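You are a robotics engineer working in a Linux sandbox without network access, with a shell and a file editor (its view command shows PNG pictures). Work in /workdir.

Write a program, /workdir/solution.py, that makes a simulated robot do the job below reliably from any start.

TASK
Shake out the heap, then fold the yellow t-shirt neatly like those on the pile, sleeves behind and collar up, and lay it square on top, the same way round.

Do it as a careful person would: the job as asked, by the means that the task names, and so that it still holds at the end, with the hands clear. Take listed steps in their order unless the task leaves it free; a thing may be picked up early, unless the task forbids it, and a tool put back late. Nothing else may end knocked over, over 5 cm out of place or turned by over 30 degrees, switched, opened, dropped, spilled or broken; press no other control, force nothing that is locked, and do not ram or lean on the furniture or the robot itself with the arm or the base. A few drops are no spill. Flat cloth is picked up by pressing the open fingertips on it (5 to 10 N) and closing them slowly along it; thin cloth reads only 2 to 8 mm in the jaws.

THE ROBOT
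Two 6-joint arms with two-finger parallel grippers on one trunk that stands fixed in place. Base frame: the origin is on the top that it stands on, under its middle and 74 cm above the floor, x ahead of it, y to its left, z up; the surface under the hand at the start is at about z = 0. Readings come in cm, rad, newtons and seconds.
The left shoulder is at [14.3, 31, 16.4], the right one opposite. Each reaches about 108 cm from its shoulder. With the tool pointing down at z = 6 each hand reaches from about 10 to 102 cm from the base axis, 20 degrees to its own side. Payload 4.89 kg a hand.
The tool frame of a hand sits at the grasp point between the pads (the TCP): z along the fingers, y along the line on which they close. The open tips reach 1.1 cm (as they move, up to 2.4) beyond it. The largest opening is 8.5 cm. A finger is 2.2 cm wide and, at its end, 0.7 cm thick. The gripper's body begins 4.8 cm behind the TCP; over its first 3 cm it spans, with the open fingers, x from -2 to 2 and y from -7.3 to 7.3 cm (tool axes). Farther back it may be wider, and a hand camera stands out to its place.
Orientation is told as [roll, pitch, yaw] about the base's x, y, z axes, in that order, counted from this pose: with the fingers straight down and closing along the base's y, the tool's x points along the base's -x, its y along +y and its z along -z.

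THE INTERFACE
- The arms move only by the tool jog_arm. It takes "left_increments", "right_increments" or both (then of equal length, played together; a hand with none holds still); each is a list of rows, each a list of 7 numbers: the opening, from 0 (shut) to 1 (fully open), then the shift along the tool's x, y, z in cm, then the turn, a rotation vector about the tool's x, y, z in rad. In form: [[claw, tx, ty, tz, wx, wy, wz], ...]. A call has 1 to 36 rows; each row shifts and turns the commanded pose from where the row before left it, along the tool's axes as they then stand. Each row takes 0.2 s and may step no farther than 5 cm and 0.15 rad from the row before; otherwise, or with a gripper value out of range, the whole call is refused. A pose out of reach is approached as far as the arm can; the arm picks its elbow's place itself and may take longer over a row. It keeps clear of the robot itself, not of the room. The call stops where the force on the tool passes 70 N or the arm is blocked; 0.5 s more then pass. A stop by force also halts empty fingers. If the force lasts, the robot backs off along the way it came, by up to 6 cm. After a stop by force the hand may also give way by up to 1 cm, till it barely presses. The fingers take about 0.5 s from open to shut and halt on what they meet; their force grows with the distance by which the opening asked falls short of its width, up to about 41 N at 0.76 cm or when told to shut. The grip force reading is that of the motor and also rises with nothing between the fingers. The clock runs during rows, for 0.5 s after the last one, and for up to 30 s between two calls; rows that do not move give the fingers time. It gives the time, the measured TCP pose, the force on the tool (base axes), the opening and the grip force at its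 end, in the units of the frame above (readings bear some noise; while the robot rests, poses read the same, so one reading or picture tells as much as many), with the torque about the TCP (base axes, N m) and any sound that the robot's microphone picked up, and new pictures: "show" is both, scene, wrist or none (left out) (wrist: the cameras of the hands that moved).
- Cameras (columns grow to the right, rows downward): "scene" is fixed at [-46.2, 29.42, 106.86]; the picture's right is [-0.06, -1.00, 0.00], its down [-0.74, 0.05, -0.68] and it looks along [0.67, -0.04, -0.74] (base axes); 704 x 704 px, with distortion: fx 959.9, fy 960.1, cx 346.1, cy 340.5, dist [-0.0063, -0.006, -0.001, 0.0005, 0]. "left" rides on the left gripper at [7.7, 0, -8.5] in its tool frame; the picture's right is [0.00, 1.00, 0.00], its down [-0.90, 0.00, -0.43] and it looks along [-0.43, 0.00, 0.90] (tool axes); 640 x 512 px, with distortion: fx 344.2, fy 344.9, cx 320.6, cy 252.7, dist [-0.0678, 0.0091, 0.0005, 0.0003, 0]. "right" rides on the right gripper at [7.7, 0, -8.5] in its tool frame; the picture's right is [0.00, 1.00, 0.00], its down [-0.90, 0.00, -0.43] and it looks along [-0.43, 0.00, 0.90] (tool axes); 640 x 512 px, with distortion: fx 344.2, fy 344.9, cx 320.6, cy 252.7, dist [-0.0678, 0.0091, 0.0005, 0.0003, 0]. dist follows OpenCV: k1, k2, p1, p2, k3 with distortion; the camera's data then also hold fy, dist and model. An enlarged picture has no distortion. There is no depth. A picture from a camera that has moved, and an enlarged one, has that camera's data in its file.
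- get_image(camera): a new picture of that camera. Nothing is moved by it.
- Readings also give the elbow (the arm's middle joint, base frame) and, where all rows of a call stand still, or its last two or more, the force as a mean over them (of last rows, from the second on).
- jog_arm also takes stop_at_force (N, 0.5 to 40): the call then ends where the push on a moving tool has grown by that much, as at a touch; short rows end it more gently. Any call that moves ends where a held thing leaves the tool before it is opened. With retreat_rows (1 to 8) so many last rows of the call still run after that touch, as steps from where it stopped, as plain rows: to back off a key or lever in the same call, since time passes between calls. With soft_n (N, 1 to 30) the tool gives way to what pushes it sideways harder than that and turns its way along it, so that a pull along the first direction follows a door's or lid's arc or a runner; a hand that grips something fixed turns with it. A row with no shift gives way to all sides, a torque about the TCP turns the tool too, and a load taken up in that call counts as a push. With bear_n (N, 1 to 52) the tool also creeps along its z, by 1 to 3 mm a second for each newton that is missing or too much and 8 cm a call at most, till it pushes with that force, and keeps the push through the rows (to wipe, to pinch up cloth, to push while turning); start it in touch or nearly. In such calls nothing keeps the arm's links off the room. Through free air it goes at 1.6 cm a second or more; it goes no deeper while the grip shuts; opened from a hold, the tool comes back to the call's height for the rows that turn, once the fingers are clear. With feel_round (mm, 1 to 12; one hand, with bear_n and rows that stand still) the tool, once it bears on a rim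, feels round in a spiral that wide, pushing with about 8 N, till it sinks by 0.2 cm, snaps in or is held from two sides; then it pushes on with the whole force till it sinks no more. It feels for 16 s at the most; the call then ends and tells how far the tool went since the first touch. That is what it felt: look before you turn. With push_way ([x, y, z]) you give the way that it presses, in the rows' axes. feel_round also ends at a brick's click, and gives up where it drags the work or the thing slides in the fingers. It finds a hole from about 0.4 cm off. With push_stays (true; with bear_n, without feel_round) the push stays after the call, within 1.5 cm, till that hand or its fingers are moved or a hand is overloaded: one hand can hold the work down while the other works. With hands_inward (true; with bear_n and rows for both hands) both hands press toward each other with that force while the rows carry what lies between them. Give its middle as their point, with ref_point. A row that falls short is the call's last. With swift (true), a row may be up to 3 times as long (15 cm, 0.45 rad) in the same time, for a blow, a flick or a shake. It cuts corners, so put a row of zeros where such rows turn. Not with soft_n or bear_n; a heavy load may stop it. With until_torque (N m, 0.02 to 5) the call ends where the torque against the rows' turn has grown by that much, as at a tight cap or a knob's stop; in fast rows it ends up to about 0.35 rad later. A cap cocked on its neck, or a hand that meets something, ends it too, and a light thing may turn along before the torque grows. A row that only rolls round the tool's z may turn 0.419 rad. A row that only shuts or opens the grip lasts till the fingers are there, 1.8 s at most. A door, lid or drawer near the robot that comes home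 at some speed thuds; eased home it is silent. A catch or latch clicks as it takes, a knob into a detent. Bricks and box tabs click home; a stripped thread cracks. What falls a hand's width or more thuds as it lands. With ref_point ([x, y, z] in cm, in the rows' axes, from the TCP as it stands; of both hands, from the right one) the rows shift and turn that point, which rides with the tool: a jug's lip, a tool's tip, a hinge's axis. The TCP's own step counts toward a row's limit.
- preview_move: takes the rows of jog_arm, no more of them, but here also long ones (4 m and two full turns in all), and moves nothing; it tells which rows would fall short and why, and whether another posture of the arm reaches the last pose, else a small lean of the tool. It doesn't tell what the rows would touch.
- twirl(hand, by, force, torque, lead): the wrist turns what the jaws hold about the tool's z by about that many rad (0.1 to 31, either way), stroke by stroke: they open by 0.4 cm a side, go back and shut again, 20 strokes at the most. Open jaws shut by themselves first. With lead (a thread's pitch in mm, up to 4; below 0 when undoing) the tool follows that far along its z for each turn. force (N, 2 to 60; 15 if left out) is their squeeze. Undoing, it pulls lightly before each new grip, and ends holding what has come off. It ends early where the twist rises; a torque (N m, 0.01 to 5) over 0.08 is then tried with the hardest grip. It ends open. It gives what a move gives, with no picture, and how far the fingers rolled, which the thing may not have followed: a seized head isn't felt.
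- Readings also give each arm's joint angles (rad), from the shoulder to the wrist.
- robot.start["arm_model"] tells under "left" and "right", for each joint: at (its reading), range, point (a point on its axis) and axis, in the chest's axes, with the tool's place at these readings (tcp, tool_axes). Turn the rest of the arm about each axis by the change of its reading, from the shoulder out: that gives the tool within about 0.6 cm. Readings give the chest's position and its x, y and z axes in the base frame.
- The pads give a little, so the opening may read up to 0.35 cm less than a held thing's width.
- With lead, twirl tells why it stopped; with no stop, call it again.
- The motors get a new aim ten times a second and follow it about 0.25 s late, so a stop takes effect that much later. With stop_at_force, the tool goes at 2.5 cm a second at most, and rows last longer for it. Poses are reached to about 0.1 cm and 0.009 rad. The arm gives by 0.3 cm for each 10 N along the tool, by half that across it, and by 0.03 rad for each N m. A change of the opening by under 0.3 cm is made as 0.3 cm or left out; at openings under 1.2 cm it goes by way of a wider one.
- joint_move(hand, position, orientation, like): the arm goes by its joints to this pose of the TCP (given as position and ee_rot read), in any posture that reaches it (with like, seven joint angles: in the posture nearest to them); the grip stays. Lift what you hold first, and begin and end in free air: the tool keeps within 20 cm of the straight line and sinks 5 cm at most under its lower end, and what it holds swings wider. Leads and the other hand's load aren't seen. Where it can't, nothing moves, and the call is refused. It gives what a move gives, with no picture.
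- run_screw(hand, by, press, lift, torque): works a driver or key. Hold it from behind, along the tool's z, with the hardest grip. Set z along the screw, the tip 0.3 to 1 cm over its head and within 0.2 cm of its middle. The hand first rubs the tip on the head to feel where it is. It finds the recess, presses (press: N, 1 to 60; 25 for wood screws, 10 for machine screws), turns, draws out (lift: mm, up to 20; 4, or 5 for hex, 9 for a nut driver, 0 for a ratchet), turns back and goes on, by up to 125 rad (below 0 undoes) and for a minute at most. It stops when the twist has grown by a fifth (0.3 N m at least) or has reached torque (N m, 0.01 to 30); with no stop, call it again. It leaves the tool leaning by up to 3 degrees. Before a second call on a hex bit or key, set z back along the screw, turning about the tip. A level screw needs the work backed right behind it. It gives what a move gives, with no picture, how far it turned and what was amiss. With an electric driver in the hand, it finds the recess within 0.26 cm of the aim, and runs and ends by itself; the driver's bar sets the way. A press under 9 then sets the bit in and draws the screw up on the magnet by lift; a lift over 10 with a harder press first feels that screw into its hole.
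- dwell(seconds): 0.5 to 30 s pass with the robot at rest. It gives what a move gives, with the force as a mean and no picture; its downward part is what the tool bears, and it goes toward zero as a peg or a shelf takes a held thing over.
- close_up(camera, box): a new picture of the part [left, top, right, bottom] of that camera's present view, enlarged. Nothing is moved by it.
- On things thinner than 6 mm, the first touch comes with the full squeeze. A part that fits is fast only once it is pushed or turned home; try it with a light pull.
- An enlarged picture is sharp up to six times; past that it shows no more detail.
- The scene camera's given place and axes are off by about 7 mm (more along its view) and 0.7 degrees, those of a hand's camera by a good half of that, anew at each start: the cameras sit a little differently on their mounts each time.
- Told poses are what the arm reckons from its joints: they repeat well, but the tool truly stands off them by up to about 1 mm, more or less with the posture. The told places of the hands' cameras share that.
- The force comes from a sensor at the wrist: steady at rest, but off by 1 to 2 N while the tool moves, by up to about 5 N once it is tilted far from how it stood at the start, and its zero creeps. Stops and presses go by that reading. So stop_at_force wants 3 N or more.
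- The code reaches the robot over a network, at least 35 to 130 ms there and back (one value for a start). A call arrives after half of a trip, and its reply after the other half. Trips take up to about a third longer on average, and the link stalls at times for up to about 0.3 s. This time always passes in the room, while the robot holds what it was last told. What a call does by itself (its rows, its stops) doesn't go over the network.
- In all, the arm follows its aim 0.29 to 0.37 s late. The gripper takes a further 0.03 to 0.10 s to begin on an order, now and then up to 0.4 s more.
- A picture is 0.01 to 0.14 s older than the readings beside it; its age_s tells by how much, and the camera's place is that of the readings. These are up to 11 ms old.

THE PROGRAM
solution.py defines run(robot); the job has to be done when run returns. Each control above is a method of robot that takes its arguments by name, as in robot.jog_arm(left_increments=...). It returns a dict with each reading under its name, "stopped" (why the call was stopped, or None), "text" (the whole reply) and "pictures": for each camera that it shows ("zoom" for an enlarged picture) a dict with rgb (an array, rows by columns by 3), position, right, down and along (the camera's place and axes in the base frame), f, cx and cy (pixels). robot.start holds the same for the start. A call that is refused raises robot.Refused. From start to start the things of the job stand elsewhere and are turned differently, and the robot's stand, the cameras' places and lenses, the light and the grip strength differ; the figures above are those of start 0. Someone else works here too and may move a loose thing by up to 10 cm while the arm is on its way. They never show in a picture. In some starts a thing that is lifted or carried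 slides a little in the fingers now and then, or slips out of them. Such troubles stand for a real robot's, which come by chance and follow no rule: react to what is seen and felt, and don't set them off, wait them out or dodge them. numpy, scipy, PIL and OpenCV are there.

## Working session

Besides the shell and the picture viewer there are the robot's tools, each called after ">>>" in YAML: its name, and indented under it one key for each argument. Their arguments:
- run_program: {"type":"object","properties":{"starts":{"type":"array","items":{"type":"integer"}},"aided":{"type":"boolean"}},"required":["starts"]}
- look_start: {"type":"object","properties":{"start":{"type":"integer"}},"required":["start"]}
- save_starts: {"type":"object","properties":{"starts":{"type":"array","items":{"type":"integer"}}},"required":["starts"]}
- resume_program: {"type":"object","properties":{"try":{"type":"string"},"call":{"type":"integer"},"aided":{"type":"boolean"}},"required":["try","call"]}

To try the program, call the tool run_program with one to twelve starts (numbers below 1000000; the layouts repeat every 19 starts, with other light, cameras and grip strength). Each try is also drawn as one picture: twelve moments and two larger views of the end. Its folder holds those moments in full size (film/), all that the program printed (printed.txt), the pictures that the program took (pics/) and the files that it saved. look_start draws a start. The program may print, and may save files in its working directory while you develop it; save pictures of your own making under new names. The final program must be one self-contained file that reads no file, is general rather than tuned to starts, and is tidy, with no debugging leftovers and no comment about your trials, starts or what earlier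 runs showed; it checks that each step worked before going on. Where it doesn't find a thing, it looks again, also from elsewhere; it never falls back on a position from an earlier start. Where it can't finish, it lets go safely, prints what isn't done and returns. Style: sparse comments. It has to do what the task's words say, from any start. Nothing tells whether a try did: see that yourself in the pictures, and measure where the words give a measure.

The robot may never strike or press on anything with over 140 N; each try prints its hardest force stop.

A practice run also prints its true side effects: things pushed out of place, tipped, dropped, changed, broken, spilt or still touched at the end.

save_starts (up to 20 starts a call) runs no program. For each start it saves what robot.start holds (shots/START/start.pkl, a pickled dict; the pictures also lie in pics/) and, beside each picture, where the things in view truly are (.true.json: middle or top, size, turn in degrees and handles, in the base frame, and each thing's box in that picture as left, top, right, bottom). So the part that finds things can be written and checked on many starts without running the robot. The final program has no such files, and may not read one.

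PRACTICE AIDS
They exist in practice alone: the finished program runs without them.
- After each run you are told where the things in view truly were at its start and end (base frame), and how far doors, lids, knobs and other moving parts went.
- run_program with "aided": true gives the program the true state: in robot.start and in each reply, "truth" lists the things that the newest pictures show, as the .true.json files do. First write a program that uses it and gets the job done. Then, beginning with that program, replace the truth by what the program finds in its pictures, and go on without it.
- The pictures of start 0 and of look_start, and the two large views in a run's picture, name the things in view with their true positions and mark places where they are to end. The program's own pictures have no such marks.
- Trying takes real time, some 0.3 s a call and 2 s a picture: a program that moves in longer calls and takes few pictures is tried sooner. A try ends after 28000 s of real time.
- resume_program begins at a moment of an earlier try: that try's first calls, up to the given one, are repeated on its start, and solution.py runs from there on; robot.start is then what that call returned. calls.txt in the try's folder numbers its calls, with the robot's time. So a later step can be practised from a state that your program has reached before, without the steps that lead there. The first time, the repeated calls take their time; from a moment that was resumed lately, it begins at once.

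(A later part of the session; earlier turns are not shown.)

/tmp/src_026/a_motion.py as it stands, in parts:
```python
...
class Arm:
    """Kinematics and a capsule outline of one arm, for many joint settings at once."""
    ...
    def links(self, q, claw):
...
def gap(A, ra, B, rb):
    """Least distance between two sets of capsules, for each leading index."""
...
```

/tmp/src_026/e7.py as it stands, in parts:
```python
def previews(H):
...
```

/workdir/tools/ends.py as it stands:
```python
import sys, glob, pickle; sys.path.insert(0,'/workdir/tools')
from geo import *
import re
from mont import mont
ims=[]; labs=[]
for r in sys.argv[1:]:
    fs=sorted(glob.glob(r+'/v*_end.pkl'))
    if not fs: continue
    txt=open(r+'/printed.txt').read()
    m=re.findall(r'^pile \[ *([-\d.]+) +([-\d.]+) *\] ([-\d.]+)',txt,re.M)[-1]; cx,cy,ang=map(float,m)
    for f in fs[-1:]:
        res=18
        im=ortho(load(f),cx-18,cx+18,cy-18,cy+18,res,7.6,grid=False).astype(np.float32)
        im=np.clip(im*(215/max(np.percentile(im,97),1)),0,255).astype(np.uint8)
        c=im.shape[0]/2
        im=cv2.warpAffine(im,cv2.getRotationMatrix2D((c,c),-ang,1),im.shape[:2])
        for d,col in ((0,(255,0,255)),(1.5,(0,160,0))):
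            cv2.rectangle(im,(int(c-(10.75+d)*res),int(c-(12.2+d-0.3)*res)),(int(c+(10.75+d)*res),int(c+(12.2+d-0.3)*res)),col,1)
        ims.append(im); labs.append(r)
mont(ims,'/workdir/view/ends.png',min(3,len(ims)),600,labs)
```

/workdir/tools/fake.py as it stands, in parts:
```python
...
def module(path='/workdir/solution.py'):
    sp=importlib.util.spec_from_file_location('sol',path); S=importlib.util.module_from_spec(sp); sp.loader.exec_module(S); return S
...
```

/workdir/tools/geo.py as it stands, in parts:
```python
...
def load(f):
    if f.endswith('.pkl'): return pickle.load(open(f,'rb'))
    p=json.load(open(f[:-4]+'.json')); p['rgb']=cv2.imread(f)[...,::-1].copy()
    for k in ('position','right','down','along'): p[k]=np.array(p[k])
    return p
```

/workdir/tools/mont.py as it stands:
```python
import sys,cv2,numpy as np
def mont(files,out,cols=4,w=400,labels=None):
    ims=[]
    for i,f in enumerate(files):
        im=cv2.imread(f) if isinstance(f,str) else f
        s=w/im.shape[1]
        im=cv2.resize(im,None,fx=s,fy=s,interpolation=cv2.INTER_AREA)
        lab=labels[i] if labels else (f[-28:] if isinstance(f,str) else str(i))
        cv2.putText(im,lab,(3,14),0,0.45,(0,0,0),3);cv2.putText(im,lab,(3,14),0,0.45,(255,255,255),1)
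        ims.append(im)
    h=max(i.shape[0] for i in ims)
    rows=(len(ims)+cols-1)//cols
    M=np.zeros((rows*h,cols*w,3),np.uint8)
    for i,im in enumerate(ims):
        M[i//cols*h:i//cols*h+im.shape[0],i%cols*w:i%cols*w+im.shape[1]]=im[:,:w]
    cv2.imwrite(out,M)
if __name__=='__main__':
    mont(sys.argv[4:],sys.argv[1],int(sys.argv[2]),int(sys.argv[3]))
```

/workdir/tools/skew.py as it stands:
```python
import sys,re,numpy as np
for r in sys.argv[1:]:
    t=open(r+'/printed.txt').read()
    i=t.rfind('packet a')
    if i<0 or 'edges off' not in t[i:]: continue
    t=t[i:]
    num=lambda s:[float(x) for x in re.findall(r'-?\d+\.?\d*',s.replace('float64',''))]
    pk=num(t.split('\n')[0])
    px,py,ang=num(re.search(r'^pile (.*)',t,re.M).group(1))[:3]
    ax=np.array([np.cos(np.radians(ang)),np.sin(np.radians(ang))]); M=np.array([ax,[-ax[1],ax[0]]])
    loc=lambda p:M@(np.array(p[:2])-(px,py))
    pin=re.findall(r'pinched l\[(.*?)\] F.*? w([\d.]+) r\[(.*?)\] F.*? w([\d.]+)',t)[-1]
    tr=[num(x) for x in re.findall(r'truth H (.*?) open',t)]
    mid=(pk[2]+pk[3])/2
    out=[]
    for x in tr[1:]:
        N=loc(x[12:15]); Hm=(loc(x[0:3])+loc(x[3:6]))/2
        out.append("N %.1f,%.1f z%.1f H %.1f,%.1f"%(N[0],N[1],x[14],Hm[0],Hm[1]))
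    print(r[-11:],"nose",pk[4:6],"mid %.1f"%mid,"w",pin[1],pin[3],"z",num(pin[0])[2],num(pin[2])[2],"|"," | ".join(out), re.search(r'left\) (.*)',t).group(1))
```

```bash
cd /workdir; python tools/ends.py runs/035_start{77,79,80,82,83,84,85,86,87}; python tools/skew.py runs/035_start{77,79,80,82,83,84,85,86,87}
```

```text
035_start77 nose [22.7, 23.7] mid -0.8 w 4.31 0.0 z 58.0 12.0 | N 20.0,1.7 z9.0 H 16.0,0.8 | N 20.1,0.4 z9.2 H 16.0,0.0 | N 12.3,-0.3 z6.5 H 9.3,-0.8 | N 12.3,-0.3 z6.5 H 9.3,-0.8 | N 12.3,-0.3 z6.5 H 9.3,-0.8 | N 12.3,-0.3 z6.5 H 9.3,-0.8 | N 12.3,-0.3 z6.5 H 9.3,-0.8 [[-1.3, -0.1], [1.0, -0.6]] fill 0.87 print 43
035_start79 nose [24.2, 24.1] mid 0.8 w 0.72 0.72 z 2.8 2.9 | N 19.4,-0.2 z5.3 H 16.5,1.0 | N 19.8,-1.1 z5.4 H 17.0,0.6 | N 12.7,-1.6 z4.8 H 10.2,0.2 [[1.0, -0.4], [1.1, 0.8]] fill 0.92 print 43
035_start80 nose [22.3, 22.1] mid 1.4 w 0.35 0.7 z 3.5 2.6 | N 17.7,0.1 z8.0 H 15.6,2.1 | N 12.3,-2.7 z6.9 H 11.0,-0.3 | N 12.3,-2.7 z6.9 H 11.0,-0.3 | N 12.3,-2.7 z6.9 H 11.0,-0.3 | N 36.6,14.0 z1.1 H 22.2,29.2 | N 22.7,26.8 z0.2 H 27.2,43.8 | N 17.1,-2.7 z0.2 H 14.7,16.9 | N 27.6,25.5 z1.6 H 33.2,48.8 | N 33.8,20.9 z0.5 H 28.0,54.0 | N 27.5,24.4 z1.9 H 33.9,47.8 | N 29.7,-3.1 z2.3 H 23.9,30.3 | N 26.0,12.4 z1.7 H 32.3,46.1 | N 31.4,6.1 z3.6 H 34.2,42.7 [[0.7, 0.6], [1.3, -1.4]] fill 0.91 print 44
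035_start82 nose [22.5, 23.1] mid 0.8 w 0.84 0.92 z 2.7 2.7 | N 19.4,0.9 z7.4 H 16.6,0.6 | N 19.8,-0.1 z7.5 H 17.2,-0.1 | N 12.7,-1.1 z5.9 H 10.4,-0.2 [[0.1, 0.6], [0.9, -0.5]] fill 0.9 print 41
035_start83 nose [23.1, 23.3] mid 0.5 w 4.23 0.0 z 58.1 11.3 | N 19.4,1.1 z9.2 H 16.3,-0.0 | N 11.4,0.5 z6.4 H 9.1,-1.0 | N 11.5,0.5 z6.4 H 9.1,-1.0 | N 11.5,0.5 z6.4 H 9.1,-1.0 | N 11.5,0.6 z6.4 H 9.1,-1.0 | N 11.5,0.6 z6.4 H 9.1,-1.0 | N 11.7,0.4 z6.4 H 9.2,-1.0 | N 11.7,0.4 z6.4 H 9.2,-1.0 | N 11.7,0.4 z6.4 H 9.2,-1.0 | N 11.7,0.4 z6.4 H 9.2,-1.0 [[-0.6, -0.4], [-0.2, -0.9]] fill 0.87 print 45
035_start84 nose [22.8, 23.7] mid -0.8 w 0.81 0.81 z 2.8 2.8 | N 19.3,2.1 z7.5 H 17.1,-0.5 | N 12.7,0.7 z5.8 H 8.4,-2.0 [[-0.4, -0.3], [1.1, -0.4]] fill 0.92 print 42
035_start85 nose [24.7, 24.7] mid -1.0 w 0.84 0.84 z 2.7 2.6 | N 19.3,3.0 z6.1 H 16.1,-1.8 | N 12.7,2.1 z5.4 H 8.3,-2.6 [[0.6, -0.2], [1.3, -0.5]] fill 0.89 print 43
035_start86 nose [22.6, 22.8] mid 0.2 w 0.77 0.83 z 2.8 2.9 | N 19.1,0.6 z8.2 H 16.2,0.6 | N 12.4,-0.7 z6.1 H 9.2,-1.8 [[0.1, -1.5], [1.0, -1.1]] fill 0.93 print 43
035_start87 nose [23.4, 23.1] mid 1.0 w 0.7 0.78 z 2.8 2.7 | N 20.1,-1.1 z6.8 H 15.3,1.4 | N 13.8,-0.9 z5.6 H 8.1,0.9 [[-0.3, 0.1], [1.5, -0.0]] fill 0.94 print 40
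```

View /workdir/view/ends.png

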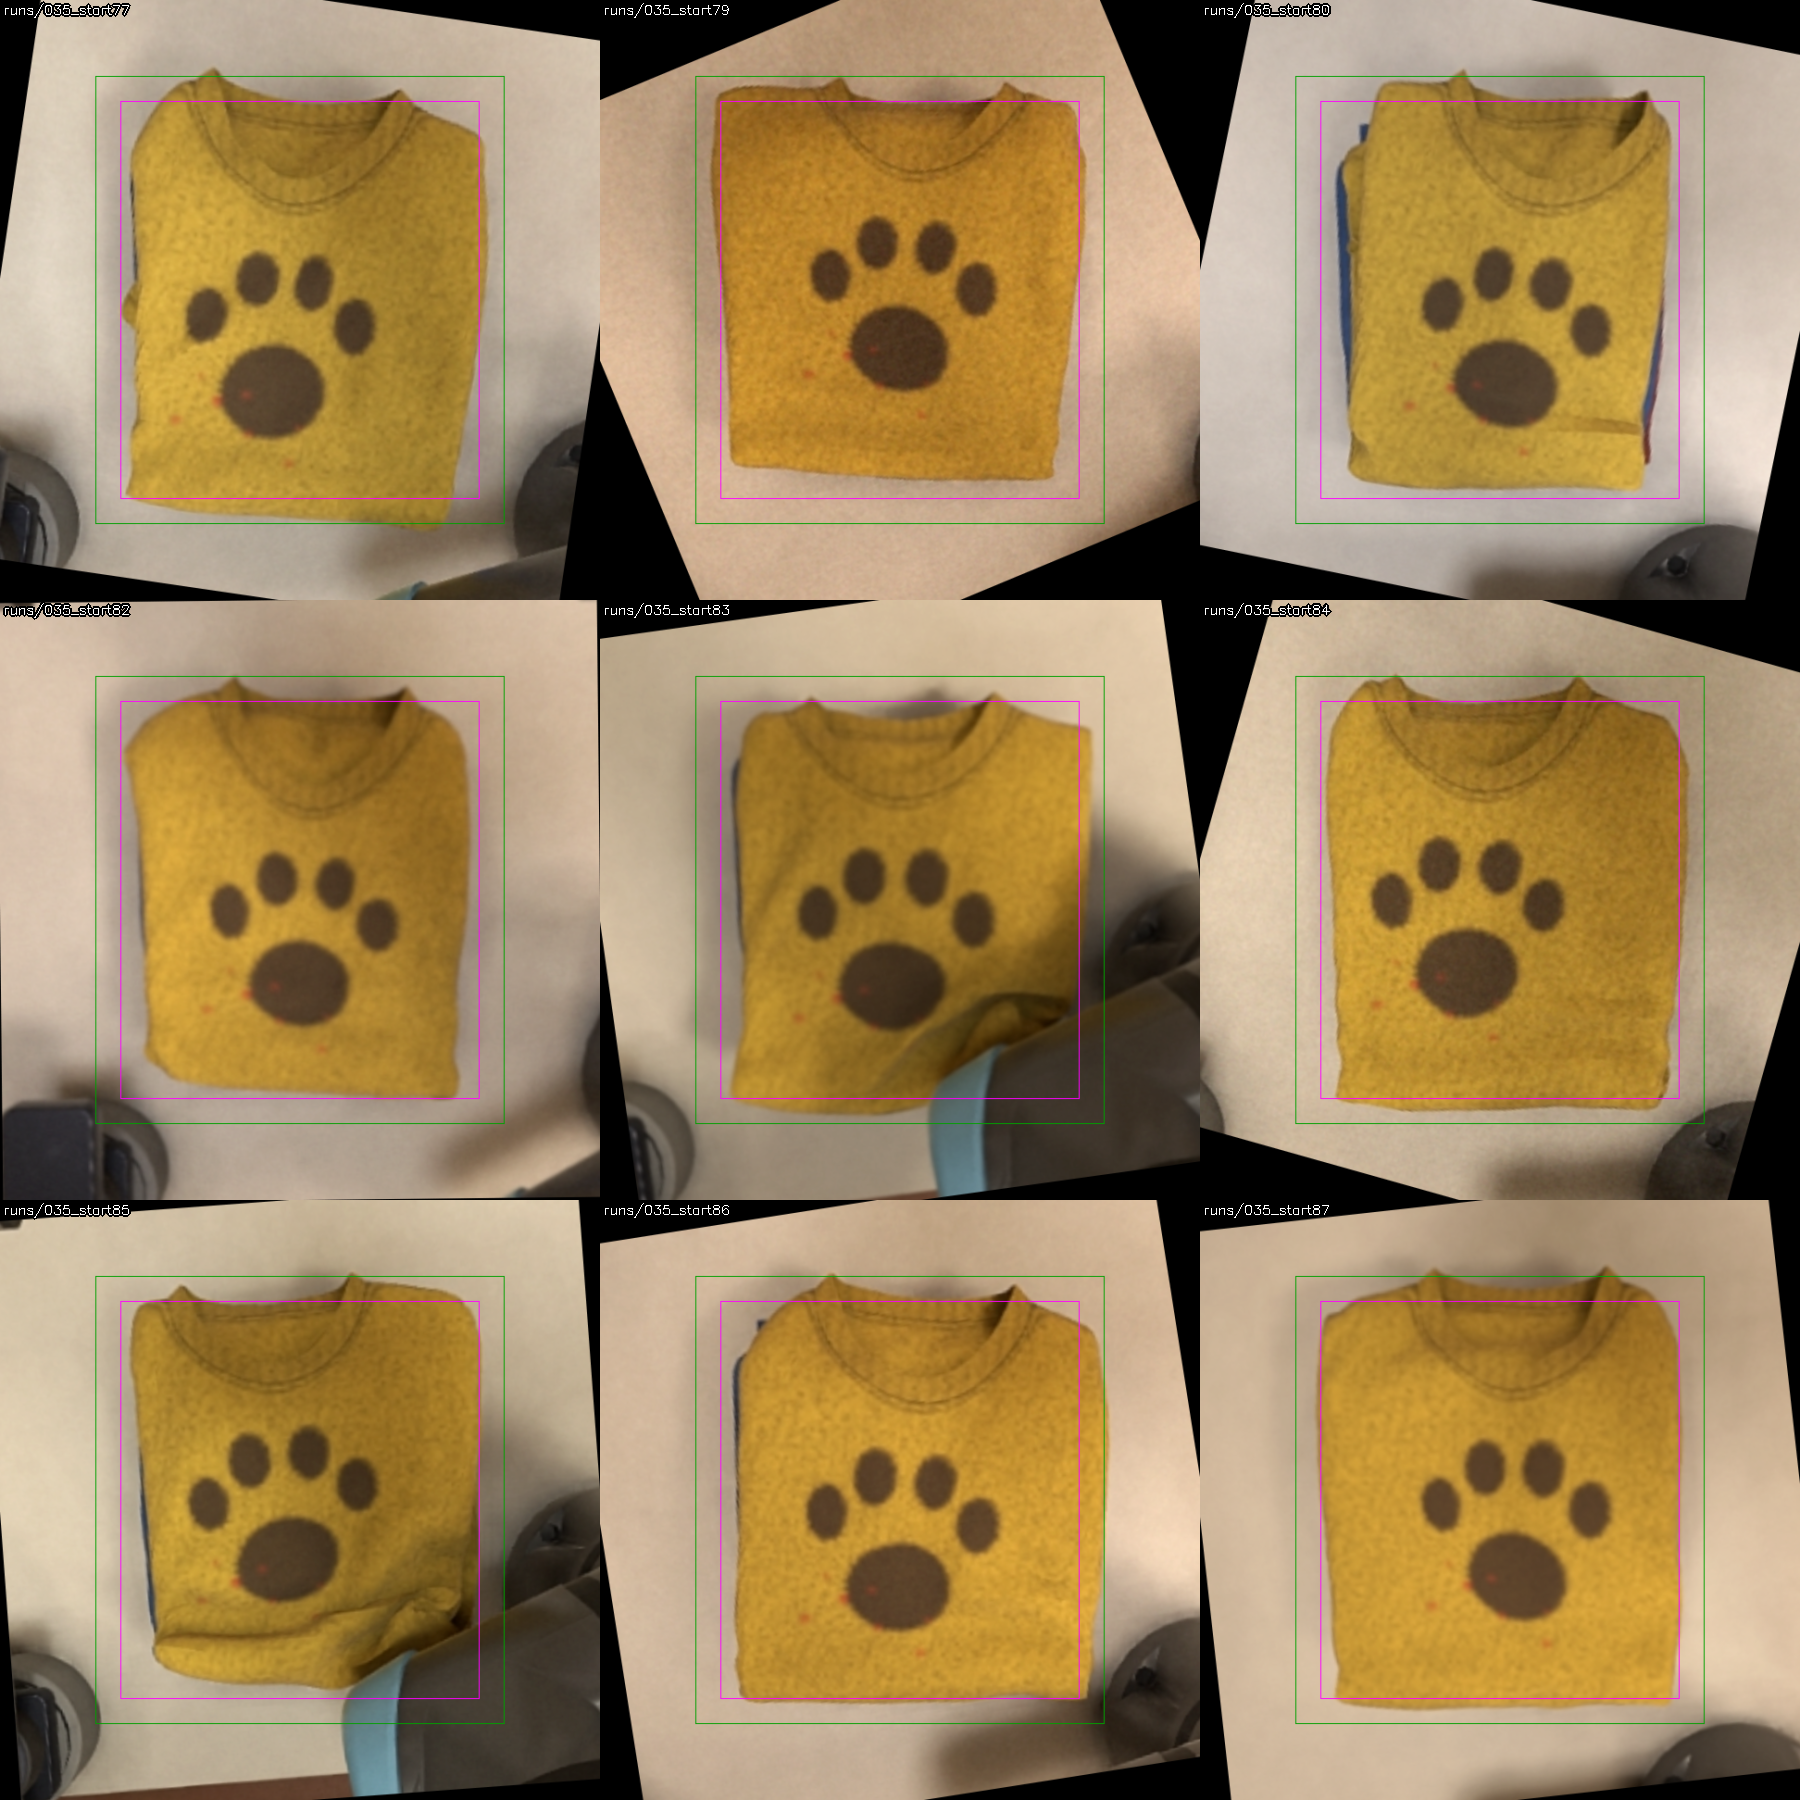

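```bash
cd /workdir; grep -A16 "fell short" runs/035_start76/printed.txt | head -40 | cut -c1-400; grep -B3 -A30 "fell short" runs/035_start78/printed.txt | head -60 | cut -c1-300; grep -n -i "short\|reach\|blocked" runs/035_start7[68]/calls.txt | head -20 | cut -c1-400
```

```text
fell short 5.0 time_s: 128.6
left_position: [23.0, 26.0, 8.45]
left_ee_rot: [0.433, 0.485, 0.132]
left_force: [-0.4, 2.3, 2.1]
left_wrist_torque: [-0.41, -0.2, 0.17]
left_width: 0.23
left_finger_force: 19.2
left_joint angles: [0.351, -0.07, 0.0, 2.337, 1.649, 1.747, 0.431]
left_elbow: [2.99, 42.4, 58.78]
left hand
fell short 4.5 time_s: 129.5
left_position: [23.08, 25.63, 8.1]
left_ee_rot: [0.456, 0.482, 0.143]
left_force: [-0.6, 2.0, 2.6]
left_wrist_torque: [-0.41, -0.26, 0.13]
left_width: 0.23
left_finger_force: 19.2
left_joint angles: [0.372, -0.044, 0.0, 2.327, 1.653, 1.751, 0.459]
left_elbow: [4.01, 42.0, 58.88]
left h
Trying again: an arm was held up
[2502|132] trouble l[23.7, 43.0, 3.1] F[0.0, 2.6, 1.2] w0.23 r[55.0, 36.4, 2.9] F[-2.7, -0.1, 2.6] w0.32
  v08_look area 1155
    truth H [[58.4, 37.4, 0.3], [57.8, 23.2, 1.3]] S [[23.6, 14.3, 2.6], [22.7, 43.2, 0.5]] N [12.0, 23.9, 0.2] open 0.66 top 4.0
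    neck fits [0.56, 0.9, 0.83]
    pairs [([[58.1, 38.1], [11.5, 18.2]], np.float64(50.7)), ([[58.1, 38.1], [13.6, 14.3]], np.float64(50.5)), ([[11.2, 28.4], [58.8, 16.0]], np.float64(49.2)), ([[16.0, 37.2], [58.8, 16.0]], np.float64(47.7))]
    choose: room 2.9 cost 5.1
    pairs [([[58.4, 38.5], [12.8, 17.6]], np.float64(50.3)), ([[58.4, 38.5], [15.8, 13.7]], np.float64(49.3)), ([[13.2, 28.4], [60.2, 14.6]], np.float64(49.0)), ([[25.1, 45.1], [60.2, 14.6]], np.float64(46.5))]
    choose: room 1.3 cost 4.3
[2946|154] pinched l[56.5, 36.4, 2.8] F[0.0, -0.1, 8.7] w0.35 r[15.8, 18.1, 2.8] F[-1.0, -2.1, 11.9] w0.47
fell short 52.0 time_s: 154.9
left_position: [54.54, 34.4, 9.89]
left_ee_rot: [-0.004, -0.349, 0.801]
left_force: [-0.7, -0.6, -0.6]
left_wrist_torque: [0.12, -0.11, 0.0]
left_width: 0.35
left_finger_force: 23.2
left_joint angles: [0.002, 0.14, 0.0, 2.238, 2.628, 1.817, 0.771]
left_elbow: [11.91, 41.31, 58.5]
left 
fell short 52.0 time_s: 155.9
left_position: [54.54, 34.41, 9.87]
left_ee_rot: [-0.004, -0.349, 0.801]
left_force: [-0.6, -0.5, -0.6]
left_wrist_torque: [0.11, -0.11, 0.0]
left_width: 0.35
left_finger_force: 22.8
left_joint angles: [0.002, 0.141, 0.0, 2.238, 2.628, 1.817, 0.771]
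left_elbow: [12.01, 41.29, 58.51]
le
Trying again: an arm was held up
[2994|157] trouble l[56.6, 36.4, 2.9] F[-1.0, -0.1, 1.4] w0.35 r[15.8, 18.1, 2.8] F[0.0, -0.2, 2.2] w0.4
  v09_look area 1160
    truth H [[58.3, 38.6, 0.8], [58.8, 22.3, 1.6]] S [[28.6, 21.7, 1.6], [24.1, 40.4, 0.1]] N [14.1, 21.3, 0.8] open 0.65 top 3.8
    neck fits [0.81, 0.96, 0.84]
    pairs [([[58.4, 38.8], [12.6, 18.0]], np.float64(50.3)), ([[58.4, 38.8], [15.2, 14.5]], np.float64(49.6)), ([[58.4, 38.8], [13.6, 25.7]], np.float64(46.7)), ([[25.9, 45.5], [60.7, 16.0]], np.float64(45.6))]
    choose: room 3.6 cost 5.1
[3168|182] pinched l[56.3, 36.7, 2.8] F[-0.1, -2.5, 9.4] w0.35 r[15.6, 18.0, 2.7] F[1.0, -1.3, 8.2] w0.68
stopped: stopped in row 4 (right hand): the force on the tool changed by as much as was asked; the commanded pose now lies on the row's line, as far along as t
[3259|188] taut l[43.8, 37.5, 49.9] F[0.9, -8.3, -0.7] w0.4 r[43.8, -8.4, 49.8] F[-0.1, 7.2, 0.3] w0.35
    choose: room 2.3 cost 0.0
[3363|194] across l[54.4, 41.7, 3.6] F[0.7, -8.1, 0.7] w0.4 r[54.4, -3.8, 3.6] F[-1.2, 7.6, 2.6] w0.35
  v10_look area 851
    truth H [[50.7, 38.8, 0.3], [33.5, 23.2, 0.2]] S [[38.7, -8.4, 1.1], [38.3, 14.0, 1.5]] N [53.9, -4.5, 1.9] open 0.49 top 5.0
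    neck fits [0.77, 0.55, 0.69]
    pairs [([[56.2, 38.4], [38.2, -7.5]], np.float64(49.2)), ([[51.4, 39.0], [38.2, -7.5]], np.float64(48.3))]
    choose: room 3.2 cost 1.8
[3544|212] pinched l[54.2, 36.3, 3.0] F[-1.6, -2.3, 7.3] w0.35 r[40.5, -6.2, 2.6] F[0.7, -0.3, 7.5] w0.55
stopped: stopped in row 11 (right hand): the force on the tool changed by as much as was asked; the commanded pose now lies on the row's line, as far along as 
[3637|221] taut l[44.2, 38.0, 49.6] F[0.6, -3.9, 0.0] w0.35 r[44.0, -16.5, 50.0] F[0.4, 3.9, -0.3] w0.6
    choose: room 2.3 cost 0.0
```

```bash
cd /workdir; ls runs/035_start76 | head -50; head -5 runs/035_start76/calls.txt | cut -c1-300; grep -l preview_move src/*.py runs/*/printed.txt 2>/dev/null | head; grep -h "fell short" runs/0[12]*/printed.txt | wc -l; grep -c "fell short" runs/0[123]*/printed.txt | grep -v ":0"
```

```text
calls.txt
film
film.png
pics
printed.txt
solution.py
v01_pile.pkl
v01_pile.png
v02_heap.pkl
v02_heap.png
v03_line.pkl
v03_line.png
v04_line.pkl
v04_line.png
v05_look.pkl
v05_look.png
v06_look.pkl
v06_look.png
v07_look.pkl
v07_look.png
v08_look.pkl
v08_look.png
v09_look.pkl
v09_look.png
v10_look.pkl
v10_look.png
v11_look.pkl
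v11_look.png
v12_look.pkl
v12_look.png
v13_look.pkl
v13_look.png
v14_line.pkl
v14_line.png
v15_line.pkl
v15_line.png
v16_look.pkl
v16_look.png
v17_look.pkl
v17_look.png
v18_line.pkl
v18_line.png
v19_look.pkl
v19_look.png
1 1.7 s jog_arm
2 1.8 s get_image
3 3.3 s jog_arm
4 3.3 s get_image
5 5.0 s jog_arm
src/e7.py
34
runs/018_start3/printed.txt:3
runs/019_start14/printed.txt:4
runs/019_start3/printed.txt:2
runs/022_start24/printed.txt:6
runs/024_start19/printed.txt:1
runs/025_start38/printed.txt:6
runs/025_start39/printed.txt:6
runs/025_start40/printed.txt:4
runs/025_start44/printed.txt:2
runs/035_start76/printed.txt:2
runs/035_start78/printed.txt:2
runs/035_start81/printed.txt:13
```

View /workdir/runs/035_start85/film.png

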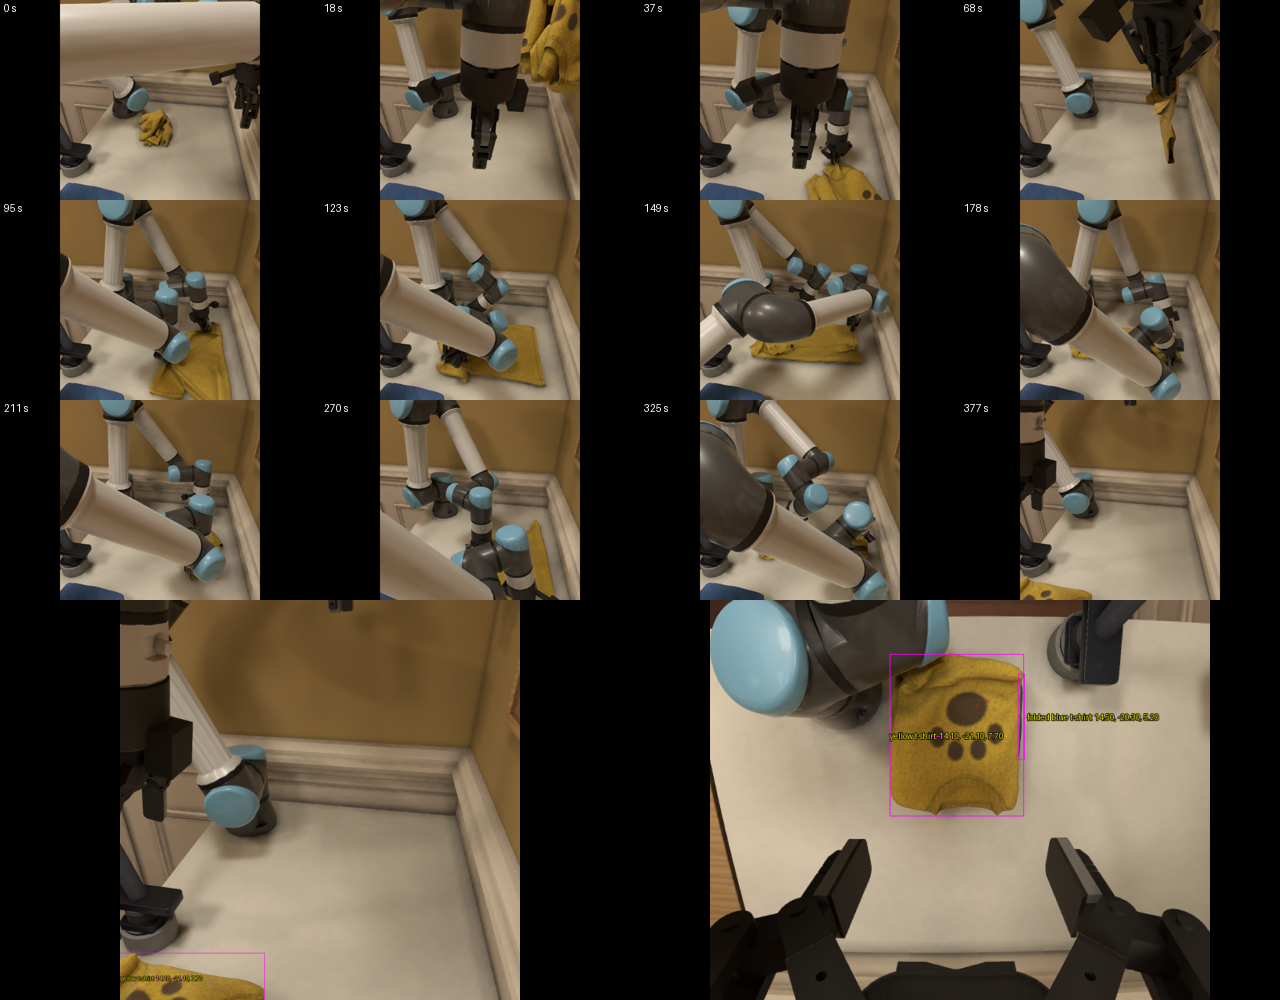

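```bash
cd /workdir; grep -n -B8 -A8 preview_move src/e7.py; for d in runs/0[01]*; do if grep -q preview_move $d/solution.py 2>/dev/null; then echo $d; grep -i -m12 -A3 "short\|preview" $d/printed.txt | cut -c1-500 | head -40; fi; done
```

```text
7-        n += 1
8-        p = vec(rng.uniform(12, 26), rng.uniform(18, 46), rng.uniform(3, 14)); R = tipped(tool(rng.uniform(-150, 60)), direction(rng.uniform(90, 270)), rng.uniform(0, 45)); claw = rng.choice([0, 0.5])
9-        paths = H.trace({"left": [(p + vec(12, -3, 10), R, claw), (p,)]}, 15, 0.6)
10-        room = H.clearance(paths)
11-        if not -2 < room < 5: continue
12-        w = why(H, paths)
13-        if w[0] not in ("own", "ownfore"): continue
14-        pm = p + vec(12, -3, 10)
15:        r = H.robot.preview_move(left_increments=[[float(claw), *map(float, R0.T @ (pm - p0)), *map(float, rotvec(R0.T @ R))], [float(claw), *map(float, R.T @ (p - pm)), 0, 0, 0]])
16-        out.append((room, w, p, R, claw, r["text"]))
17-    pickle.dump(out, open("previews.dat", "wb"))
18-
19-def run(robot):
20-    H = Hands(robot); H.walls = vec(64, 55.5)
21-    eL, nL = vec(50.8, 35.7), unit(vec(0.35, -0.93))
22-    eR, nR = vec(32.6, 13.3), unit(vec(0.97, -0.23))
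23-    gL, gR = eL + 1.2 * nL, eR + 1.0 * nR
runs/009_start14
```

```bash
cd /workdir; cat > /tmp/hold.py <<'E'
import sys,re,glob,pickle; sys.path.insert(0,'/workdir/tools')
from fake import *
S=module()
st=pickle.load(open('/workdir/shots/14/start.pkl','rb'))
chest=np.array(st['chest position'])
arms={h:S.Arm(st['arm_model'][h],chest) for h in S.HANDS}
N = "base sh up el fore w1 w2 w3 palm cam box heel tips".split(); r=S.Arm.RADII
for f in sorted(glob.glob('/workdir/runs/0*/printed.txt')):
    t=open(f).read(); seen=set()
    for m in re.finditer(r'fell short ([\d.]+) time_s: ([\d.]+)\n(\w+)_position: (.*)\n.*ee_rot: (.*)\n.*force: (.*)\n.*torque: (.*)\n.*width: (.*)\n.*\n.*angles: (.*)\n',t):
        h=m[3]; q=np.array(eval(m[9]))[S.Arm.JOINTS]
        key=tuple(np.round(q,1))
        if key in seen: continue
        seen.add(key)
        L=arms[h].links(q[None],[float(m[8])/8.5])
        G=sorted((float(S.gap(L[:,a:a+1],r[a:a+1],L[:,b:b+1],r[b:b+1])[0]),N[a],N[b]) for a in range(5,13) for b in range(0,5) if a-b>2)
        print(f.split('/')[-2],m[1],m[2],h,m[4],m[6],m[7],q,[(round(g,1),a,b) for g,a,b in G[:4]])
E
python /tmp/hold.py
```

```text
018_start3 10.2 9.7 left [32.07, 32.03, 58.05] [0.5, -0.2, 0.0] [0.01, 0.05, 0.01] [-0.178 -0.415  1.257  0.916  1.527 -0.524] [(8.4, 'cam', 'fore'), (10.0, 'w3', 'fore'), (16.9, 'palm', 'fore'), (17.3, 'box', 'fore')]
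019_start14 1.9 9.3 left [31.97, 32.09, 58.08] [0.3, -0.5, 0.3] [0.09, 0.04, 0.0] [-0.182 -0.414  1.253  0.911  1.527 -0.529] [(8.4, 'cam', 'fore'), (10.0, 'w3', 'fore'), (16.9, 'palm', 'fore'), (17.4, 'box', 'fore')]
019_start14 4.0 185.2 left [26.06, 29.86, 14.54] [1.4, 0.5, 0.5] [-0.11, 0.1, 0.08] [ 0.204 -0.218  2.265  1.51   1.803 -0.353] [(7.7, 'cam', 'fore'), (8.4, 'w3', 'fore'), (13.7, 'palm', 'fore'), (14.2, 'tips', 'sh')]
019_start14 2.9 189.7 left [24.5, 31.1, 11.04] [1.1, 0.7, 0.4] [-0.13, 0.07, 0.1] [ 0.208 -0.192  2.36   1.606  1.843 -0.403] [(7.0, 'cam', 'fore'), (8.1, 'w3', 'fore'), (11.9, 'cam', 'base'), (12.4, 'cam', 'sh')]
019_start14 2.4 193.9 left [25.89, 30.58, 12.94] [1.3, 0.7, 0.5] [-0.13, 0.1, 0.11] [ 0.192 -0.227  2.318  1.581  1.82  -0.398] [(7.3, 'cam', 'fore'), (8.2, 'w3', 'fore'), (13.2, 'cam', 'base'), (13.7, 'palm', 'fore')]
019_start3 7.9 183.7 left [23.97, 27.4, 4.66] [0.2, 0.2, 0.0] [-0.05, 0.02, 0.0] [ 0.063 -0.557  2.775  2.22   1.571  0.391] [(1.9, 'cam', 'sh'), (3.0, 'cam', 'up'), (3.0, 'w1', 'base'), (4.0, 'w2', 'up')]
022_start24 6.2 250.9 left [27.6, 38.86, 11.0] [2.1, 1.8, 2.2] [-0.29, 0.12, 0.17] [-2.000e-03 -2.390e-01  2.423e+00  1.738e+00  2.007e+00 -7.400e-01] [(3.8, 'cam', 'fore'), (7.1, 'w3', 'fore'), (12.3, 'tips', 'base'), (12.6, 'cam', 'base')]
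024_start19 9.1 120.3 left [18.26, 38.79, 3.52] [-0.5, -0.8, 0.7] [0.08, -0.11, -0.15] [-0.365 -0.122  2.606  1.742  1.822 -1.838] [(3.6, 'tips', 'base'), (4.5, 'heel', 'base'), (4.8, 'palm', 'sh'), (5.2, 'palm', 'base')]
025_start38 2.0 156.2 left [28.99, 37.04, 11.05] [2.4, -1.3, -0.7] [0.2, 0.26, 0.11] [ 0.115 -0.213  2.417  1.801  2.049 -0.84 ] [(3.2, 'cam', 'fore'), (6.9, 'w3', 'fore'), (12.5, 'palm', 'fore'), (13.7, 'tips', 'base')]
025_start38 1.7 157.2 left [29.23, 37.17, 11.02] [2.3, -1.2, -0.5] [0.19, 0.25, 0.1] [ 0.112 -0.216  2.423  1.819  2.051 -0.843] [(3.2, 'cam', 'fore'), (6.8, 'w3', 'fore'), (12.5, 'palm', 'fore'), (13.9, 'tips', 'base')]
025_start38 45.4 171.5 left [28.51, 38.17, 9.2] [1.6, -1.0, -0.9] [0.2, 0.17, 0.06] [ 0.082 -0.204  2.477  1.895  2.063 -0.873] [(3.1, 'cam', 'fore'), (6.8, 'w3', 'fore'), (12.3, 'palm', 'fore'), (13.1, 'cam', 'base')]
025_start39 3.1 9.5 left [32.0, 32.05, 58.02] [0.0, 0.2, 0.6] [-0.01, -0.02, 0.0] [-0.18  -0.415  1.258  0.915  1.529 -0.532] [(8.4, 'cam', 'fore'), (10.0, 'w3', 'fore'), (16.9, 'palm', 'fore'), (17.3, 'box', 'fore')]
025_start40 1.5 148.7 left [27.84, 35.69, 11.03] [-1.4, -0.9, 0.7] [0.03, -0.21, -0.13] [ 0.112 -0.197  2.386  1.716  1.977 -0.661] [(4.4, 'cam', 'fore'), (7.3, 'w3', 'fore'), (13.0, 'palm', 'fore'), (13.3, 'cam', 'base')]
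025_start40 45.6 162.4 left [27.02, 36.77, 9.27] [-0.9, -0.6, 0.1] [0.06, -0.13, -0.08] [ 0.084 -0.199  2.447  1.792  1.993 -0.693] [(4.1, 'cam', 'fore'), (7.2, 'w3', 'fore'), (11.7, 'cam', 'base'), (12.9, 'palm', 'fore')]
025_start44 2.2 8.6 left [32.03, 31.98, 58.08] [0.3, 0.4, -0.2] [-0.06, 0.03, 0.0] [-0.175 -0.414  1.255  0.916  1.531 -0.522] [(8.4, 'cam', 'fore'), (10.0, 'w3', 'fore'), (16.8, 'palm', 'fore'), (17.3, 'box', 'fore')]
035_start76 5.0 128.6 left [23.0, 26.0, 8.45] [-0.4, 2.3, 2.1] [-0.41, -0.2, 0.17] [ 0.351 -0.07   2.337  1.649  1.747  0.431] [(8.7, 'w3', 'fore'), (12.1, 'cam', 'fore'), (12.2, 'cam', 'sh'), (12.7, 'cam', 'up')]
035_start76 4.5 129.5 left [23.08, 25.63, 8.1] [-0.6, 2.0, 2.6] [-0.41, -0.26, 0.13] [ 0.372 -0.044  2.327  1.653  1.751  0.459] [(8.7, 'w3', 'fore'), (12.1, 'cam', 'fore'), (12.7, 'cam', 'sh'), (13.1, 'palm', 'fore')]
035_start78 52.0 154.9 left [54.54, 34.4, 9.89] [-0.7, -0.6, -0.6] [0.12, -0.11, 0.0] [2.000e-03 1.400e-01 2.238e+00 2.628e+00 1.817e+00 7.710e-01] [(8.3, 'w3', 'fore'), (11.8, 'box', 'fore'), (12.3, 'palm', 'fore'), (12.4, 'cam', 'fore')]
035_start81 4.0 139.0 left [19.38, 24.36, 10.98] [2.0, 1.3, 1.9] [-0.19, 0.12, 0.24] [ 0.396 -0.19   2.346  1.552  1.665 -0.14 ] [(9.2, 'w3', 'fore'), (10.5, 'cam', 'fore'), (11.1, 'cam', 'sh'), (11.4, 'cam', 'up')]
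035_start81 4.0 145.5 left [19.46, 24.57, 11.0] [1.5, 1.1, 1.5] [-0.15, 0.08, 0.2] [ 0.393 -0.192  2.347  1.552  1.672 -0.15 ] [(9.1, 'w3', 'fore'), (10.3, 'cam', 'fore'), (11.1, 'cam', 'sh'), (11.4, 'cam', 'up')]
035_start81 7.0 150.0 left [19.45, 24.59, 11.03] [1.3, 1.5, 1.4] [-0.19, 0.09, 0.22] [ 0.391 -0.199  2.351  1.555  1.67  -0.147] [(9.1, 'w3', 'fore'), (10.4, 'cam', 'fore'), (10.9, 'cam', 'sh'), (11.3, 'cam', 'up')]
035_start81 6.3 152.1 left [20.07, 24.63, 11.59] [0.9, 1.8, 0.7] [-0.21, 0.08, 0.2] [ 0.377 -0.206  2.337  1.543  1.672 -0.154] [(9.1, 'w3', 'fore'), (10.3, 'cam', 'fore'), (11.4, 'cam', 'sh'), (11.7, 'cam', 'up')]
035_start81 4.1 159.9 left [19.41, 24.62, 11.13] [2.2, 1.9, 1.3] [-0.22, 0.2, 0.29] [ 0.387 -0.194  2.346  1.543  1.669 -0.141] [(9.2, 'w3', 'fore'), (10.4, 'cam', 'fore'), (11.0, 'cam', 'sh'), (11.3, 'cam', 'up')]
```

```bash
cd /workdir; cat tools/fake.py; cat src/x0.py; cat tools/mk.sh; python - <<'E'
import pickle
out=pickle.load(open('/workdir/runs/009_start14/previews.dat','rb'))
print(len(out))
import collections
for o in out[:6]: print(round(o[0],1),o[1],o[5][:700]); print()
E
```

```text
"""Kinematic stand-in for the robot: catches crashes and unreachable ways before a real run."""
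import sys, pickle, numpy as np, importlib.util, os
from scipy.spatial.transform import Rotation as Rot
DOWN=np.diag([-1.,1,-1])
def module(path='/workdir/solution.py'):
    sp=importlib.util.spec_from_file_location('sol',path); S=importlib.util.module_from_spec(sp); sp.loader.exec_module(S); return S
class Fake:
    class Refused(Exception): pass
    def __init__(s,S,start=14,draw=None):
        s.S=S; s.start=pickle.load(open(f'/workdir/shots/{start}/start.pkl','rb')); s.st=dict(s.start)
        s.arms={h:S.Arm(s.start['arm_model'][h],np.array(s.start['chest position'])) for h in S.HANDS}
        s.draw=draw; s.log=[]
    def jog_arm(s,left_increments=None,right_increments=None,**kw):
        st=dict(s.st); n=0
        for h,rows in(('left',left_increments),('right',right_increments)):
            if rows is None: continue
            assert 1<=len(rows)<=36; n=len(rows)
            p=np.array(st[h+'_position']); R=Rot.from_euler('xyz',st[h+'_ee_rot']).as_matrix()@DOWN
            q=np.array(st[h+'_joint angles'])[s.S.Arm.JOINTS]
            for r in rows:
                m=3 if kw.get('swift') else 1
                assert 0<=r[0]<=1 and np.linalg.norm(r[1:4])<=5*m and np.linalg.norm(r[4:])<=.15*m,r
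                p=p+R@r[1:4]; R=R@Rot.from_rotvec(r[4:]).as_matrix(); q=s.arms[h].inverse(p[None],R[None],q[None])[0][0]
            st[h+'_position']=list(p); st[h+'_ee_rot']=list(Rot.from_matrix(R@DOWN).as_euler('xyz')); st[h+'_width']=max(0.3,rows[-1][0]*8.5)
            st[h+'_joint angles']=list(np.insert(q,2,0))
        st['time_s']+=n*.2+.6; st['stopped']=None; s.st=st; s.log.append(st); return st
    def dwell(s,seconds): s.st=dict(s.st,time_s=s.st['time_s']+seconds); return s.st
    def get_image(s,camera):
        if camera=='scene': return dict(pictures={'scene':s.start['pictures']['scene']})
        p=np.array(s.st[camera+'_position']); R=Rot.from_euler('xyz',s.st[camera+'_ee_rot']).as_matrix()@DOWN
        pic=dict(position=p+R@[7.7,0,-8.5],right=R@[0,1,0],down=R@[-.9026,0,-.4305],along=R@[-.4305,0,.9026],f=344.2,cx=320.,cy=253.)
        im=np.full((512,640,3),(170,155,135),np.uint8)
        import cv2
        for poly,z,col in s.draw(s):
            uv=s.S.project(pic,np.c_[np.array(poly,float),np.full(len(poly),z)]); cv2.fillPoly(im,[uv.round().astype(np.int32)],col)
        pic['rgb']=im; return dict(pictures={camera:pic})


def setup(robot, folder, pile_file="v01_pile.pkl", z=5.7):
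    job = Job(robot); H = job.hands
    pic = pickle.load(open(f"/workdir/runs/{folder}/{pile_file}", "rb"))
    H.walls = pic["walls"]
    H.pile = Pile(Plan(pic, z, H.walls).coloured())
    job.lane = float(np.clip(job.pile_edge(21, 29) + 29.5, 18.5, max(18.5, min(26, H.walls[1] - 35.5))))
    for h in HANDS:
        if H.width(h) < 1.0: H.claw[h] = 0
    print("lane", job.lane, "pile", H.pile.frame.origin)
    return job, H

def snap(H, cam, tag, box=None):
    COUNT[0] += 1
    p = H.picture(cam, box); name = f"v{COUNT[0]:02d}_{tag}"
    cv2.imwrite(name + ".png", p["rgb"][..., ::-1]); pickle.dump(p, open(name + ".pkl", "wb"))
#!/bin/bash
cd /workdir; cat "$@" > solution.py; python3 -m py_compile solution.py
45
-0.1 ('own', 'cam', ('left', 4, [12.0, 21.0, 10.0])) left hand would fall short: row 2 (row 2: the arm would meet the robot's body; short by 1.6 cm and 0.0 rad; no clear posture reaches the last pose from here; it does with the tool turned by [0.052, 0.244, -0.052] rad about the base axes)

-1.3 ('own', 'tips', ('left', 5, [13.0, 42.0, 4.0])) left hand would fall short: row 2 (row 2: the arm would meet the robot's body; short by 6.3 cm and 0.0 rad; no clear posture reaches the last pose from here)

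3.8 ('own', 'cam', ('left', 4, [20.0, 34.0, 12.0])) every row is in reach

0.2 ('own', 'cam', ('left', 4, [12.0, 28.0, 4.0])) left hand would fall short: row 2 (row 2: the arm would meet the robot's body; short by 0.7 cm and 0.0 rad; no clear posture reaches the last pose from here; it does with the tool turned by [0.07, 0.244, 0.07] rad about the base axes)

-1.0 ('own', 'palm', ('left', 4, [21.0, 45.0, 13.0])) left hand would fall short: row 2 (row 2: the arm would meet the robot's body; short by 5.1 cm and 0.0 rad; no clear posture reaches the last pose from here; it does with the tool turned by [-0.07, 0.506, -0.087] rad about the base axes)

-0.3 ('own', 'tips', ('left', 5, [14.0, 37.0, 11.0])) left hand would fall short: row 2 (row 2: the arm would meet the robot's body; short by 5.5 cm and 0.0 rad; no clear posture reaches the last pose from here)
```

```bash
cd /workdir; sed -n 50,66p runs/035_start76/calls.txt; ls runs/035_start76/pics | head -40; ls runs/035_start76/film; grep -n "left hand\|right hand" runs/0[012]*/printed.txt | grep -v "stopped in row" | cut -c1-330 | head -20
```

```text
50 109.7 s jog_arm
51 111.7 s jog_arm
52 114.8 s jog_arm
53 116.5 s jog_arm
54 116.5 s get_image
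55 120.7 s jog_arm
56 122.8 s jog_arm
57 125.9 s jog_arm
58 128.6 s jog_arm
59 129.5 s jog_arm
60 132.2 s jog_arm
61 133.3 s jog_arm
62 134.7 s jog_arm
63 137.9 s jog_arm
64 137.9 s get_image
65 140.8 s jog_arm
66 142.1 s jog_arm
000_left.json
000_left.png
000_right.json
000_right.png
000_scene.json
000_scene.png
002_left.json
002_left.png
004_right.json
004_right.png
006_right.json
006_right.png
010_left.json
010_left.png
022_left.json
022_left.png
034_right.json
034_right.png
049_left.json
049_left.png
060_left.json
060_left.png
071_left.json
071_left.png
084_left.json
084_left.png
097_left.json
097_left.png
111_left.json
111_left.png
124_left.json
124_left.png
137_left.json
137_left.png
150_left.json
150_left.png
159_right.json
159_right.png
168_left.json
168_left.png
00_0s.png
01_26s.png
02_42s.png
03_72s.png
04_95s.png
05_123s.png
06_149s.png
07_186s.png
08_230s.png
09_298s.png
10_353s.png
11_440s.png
```

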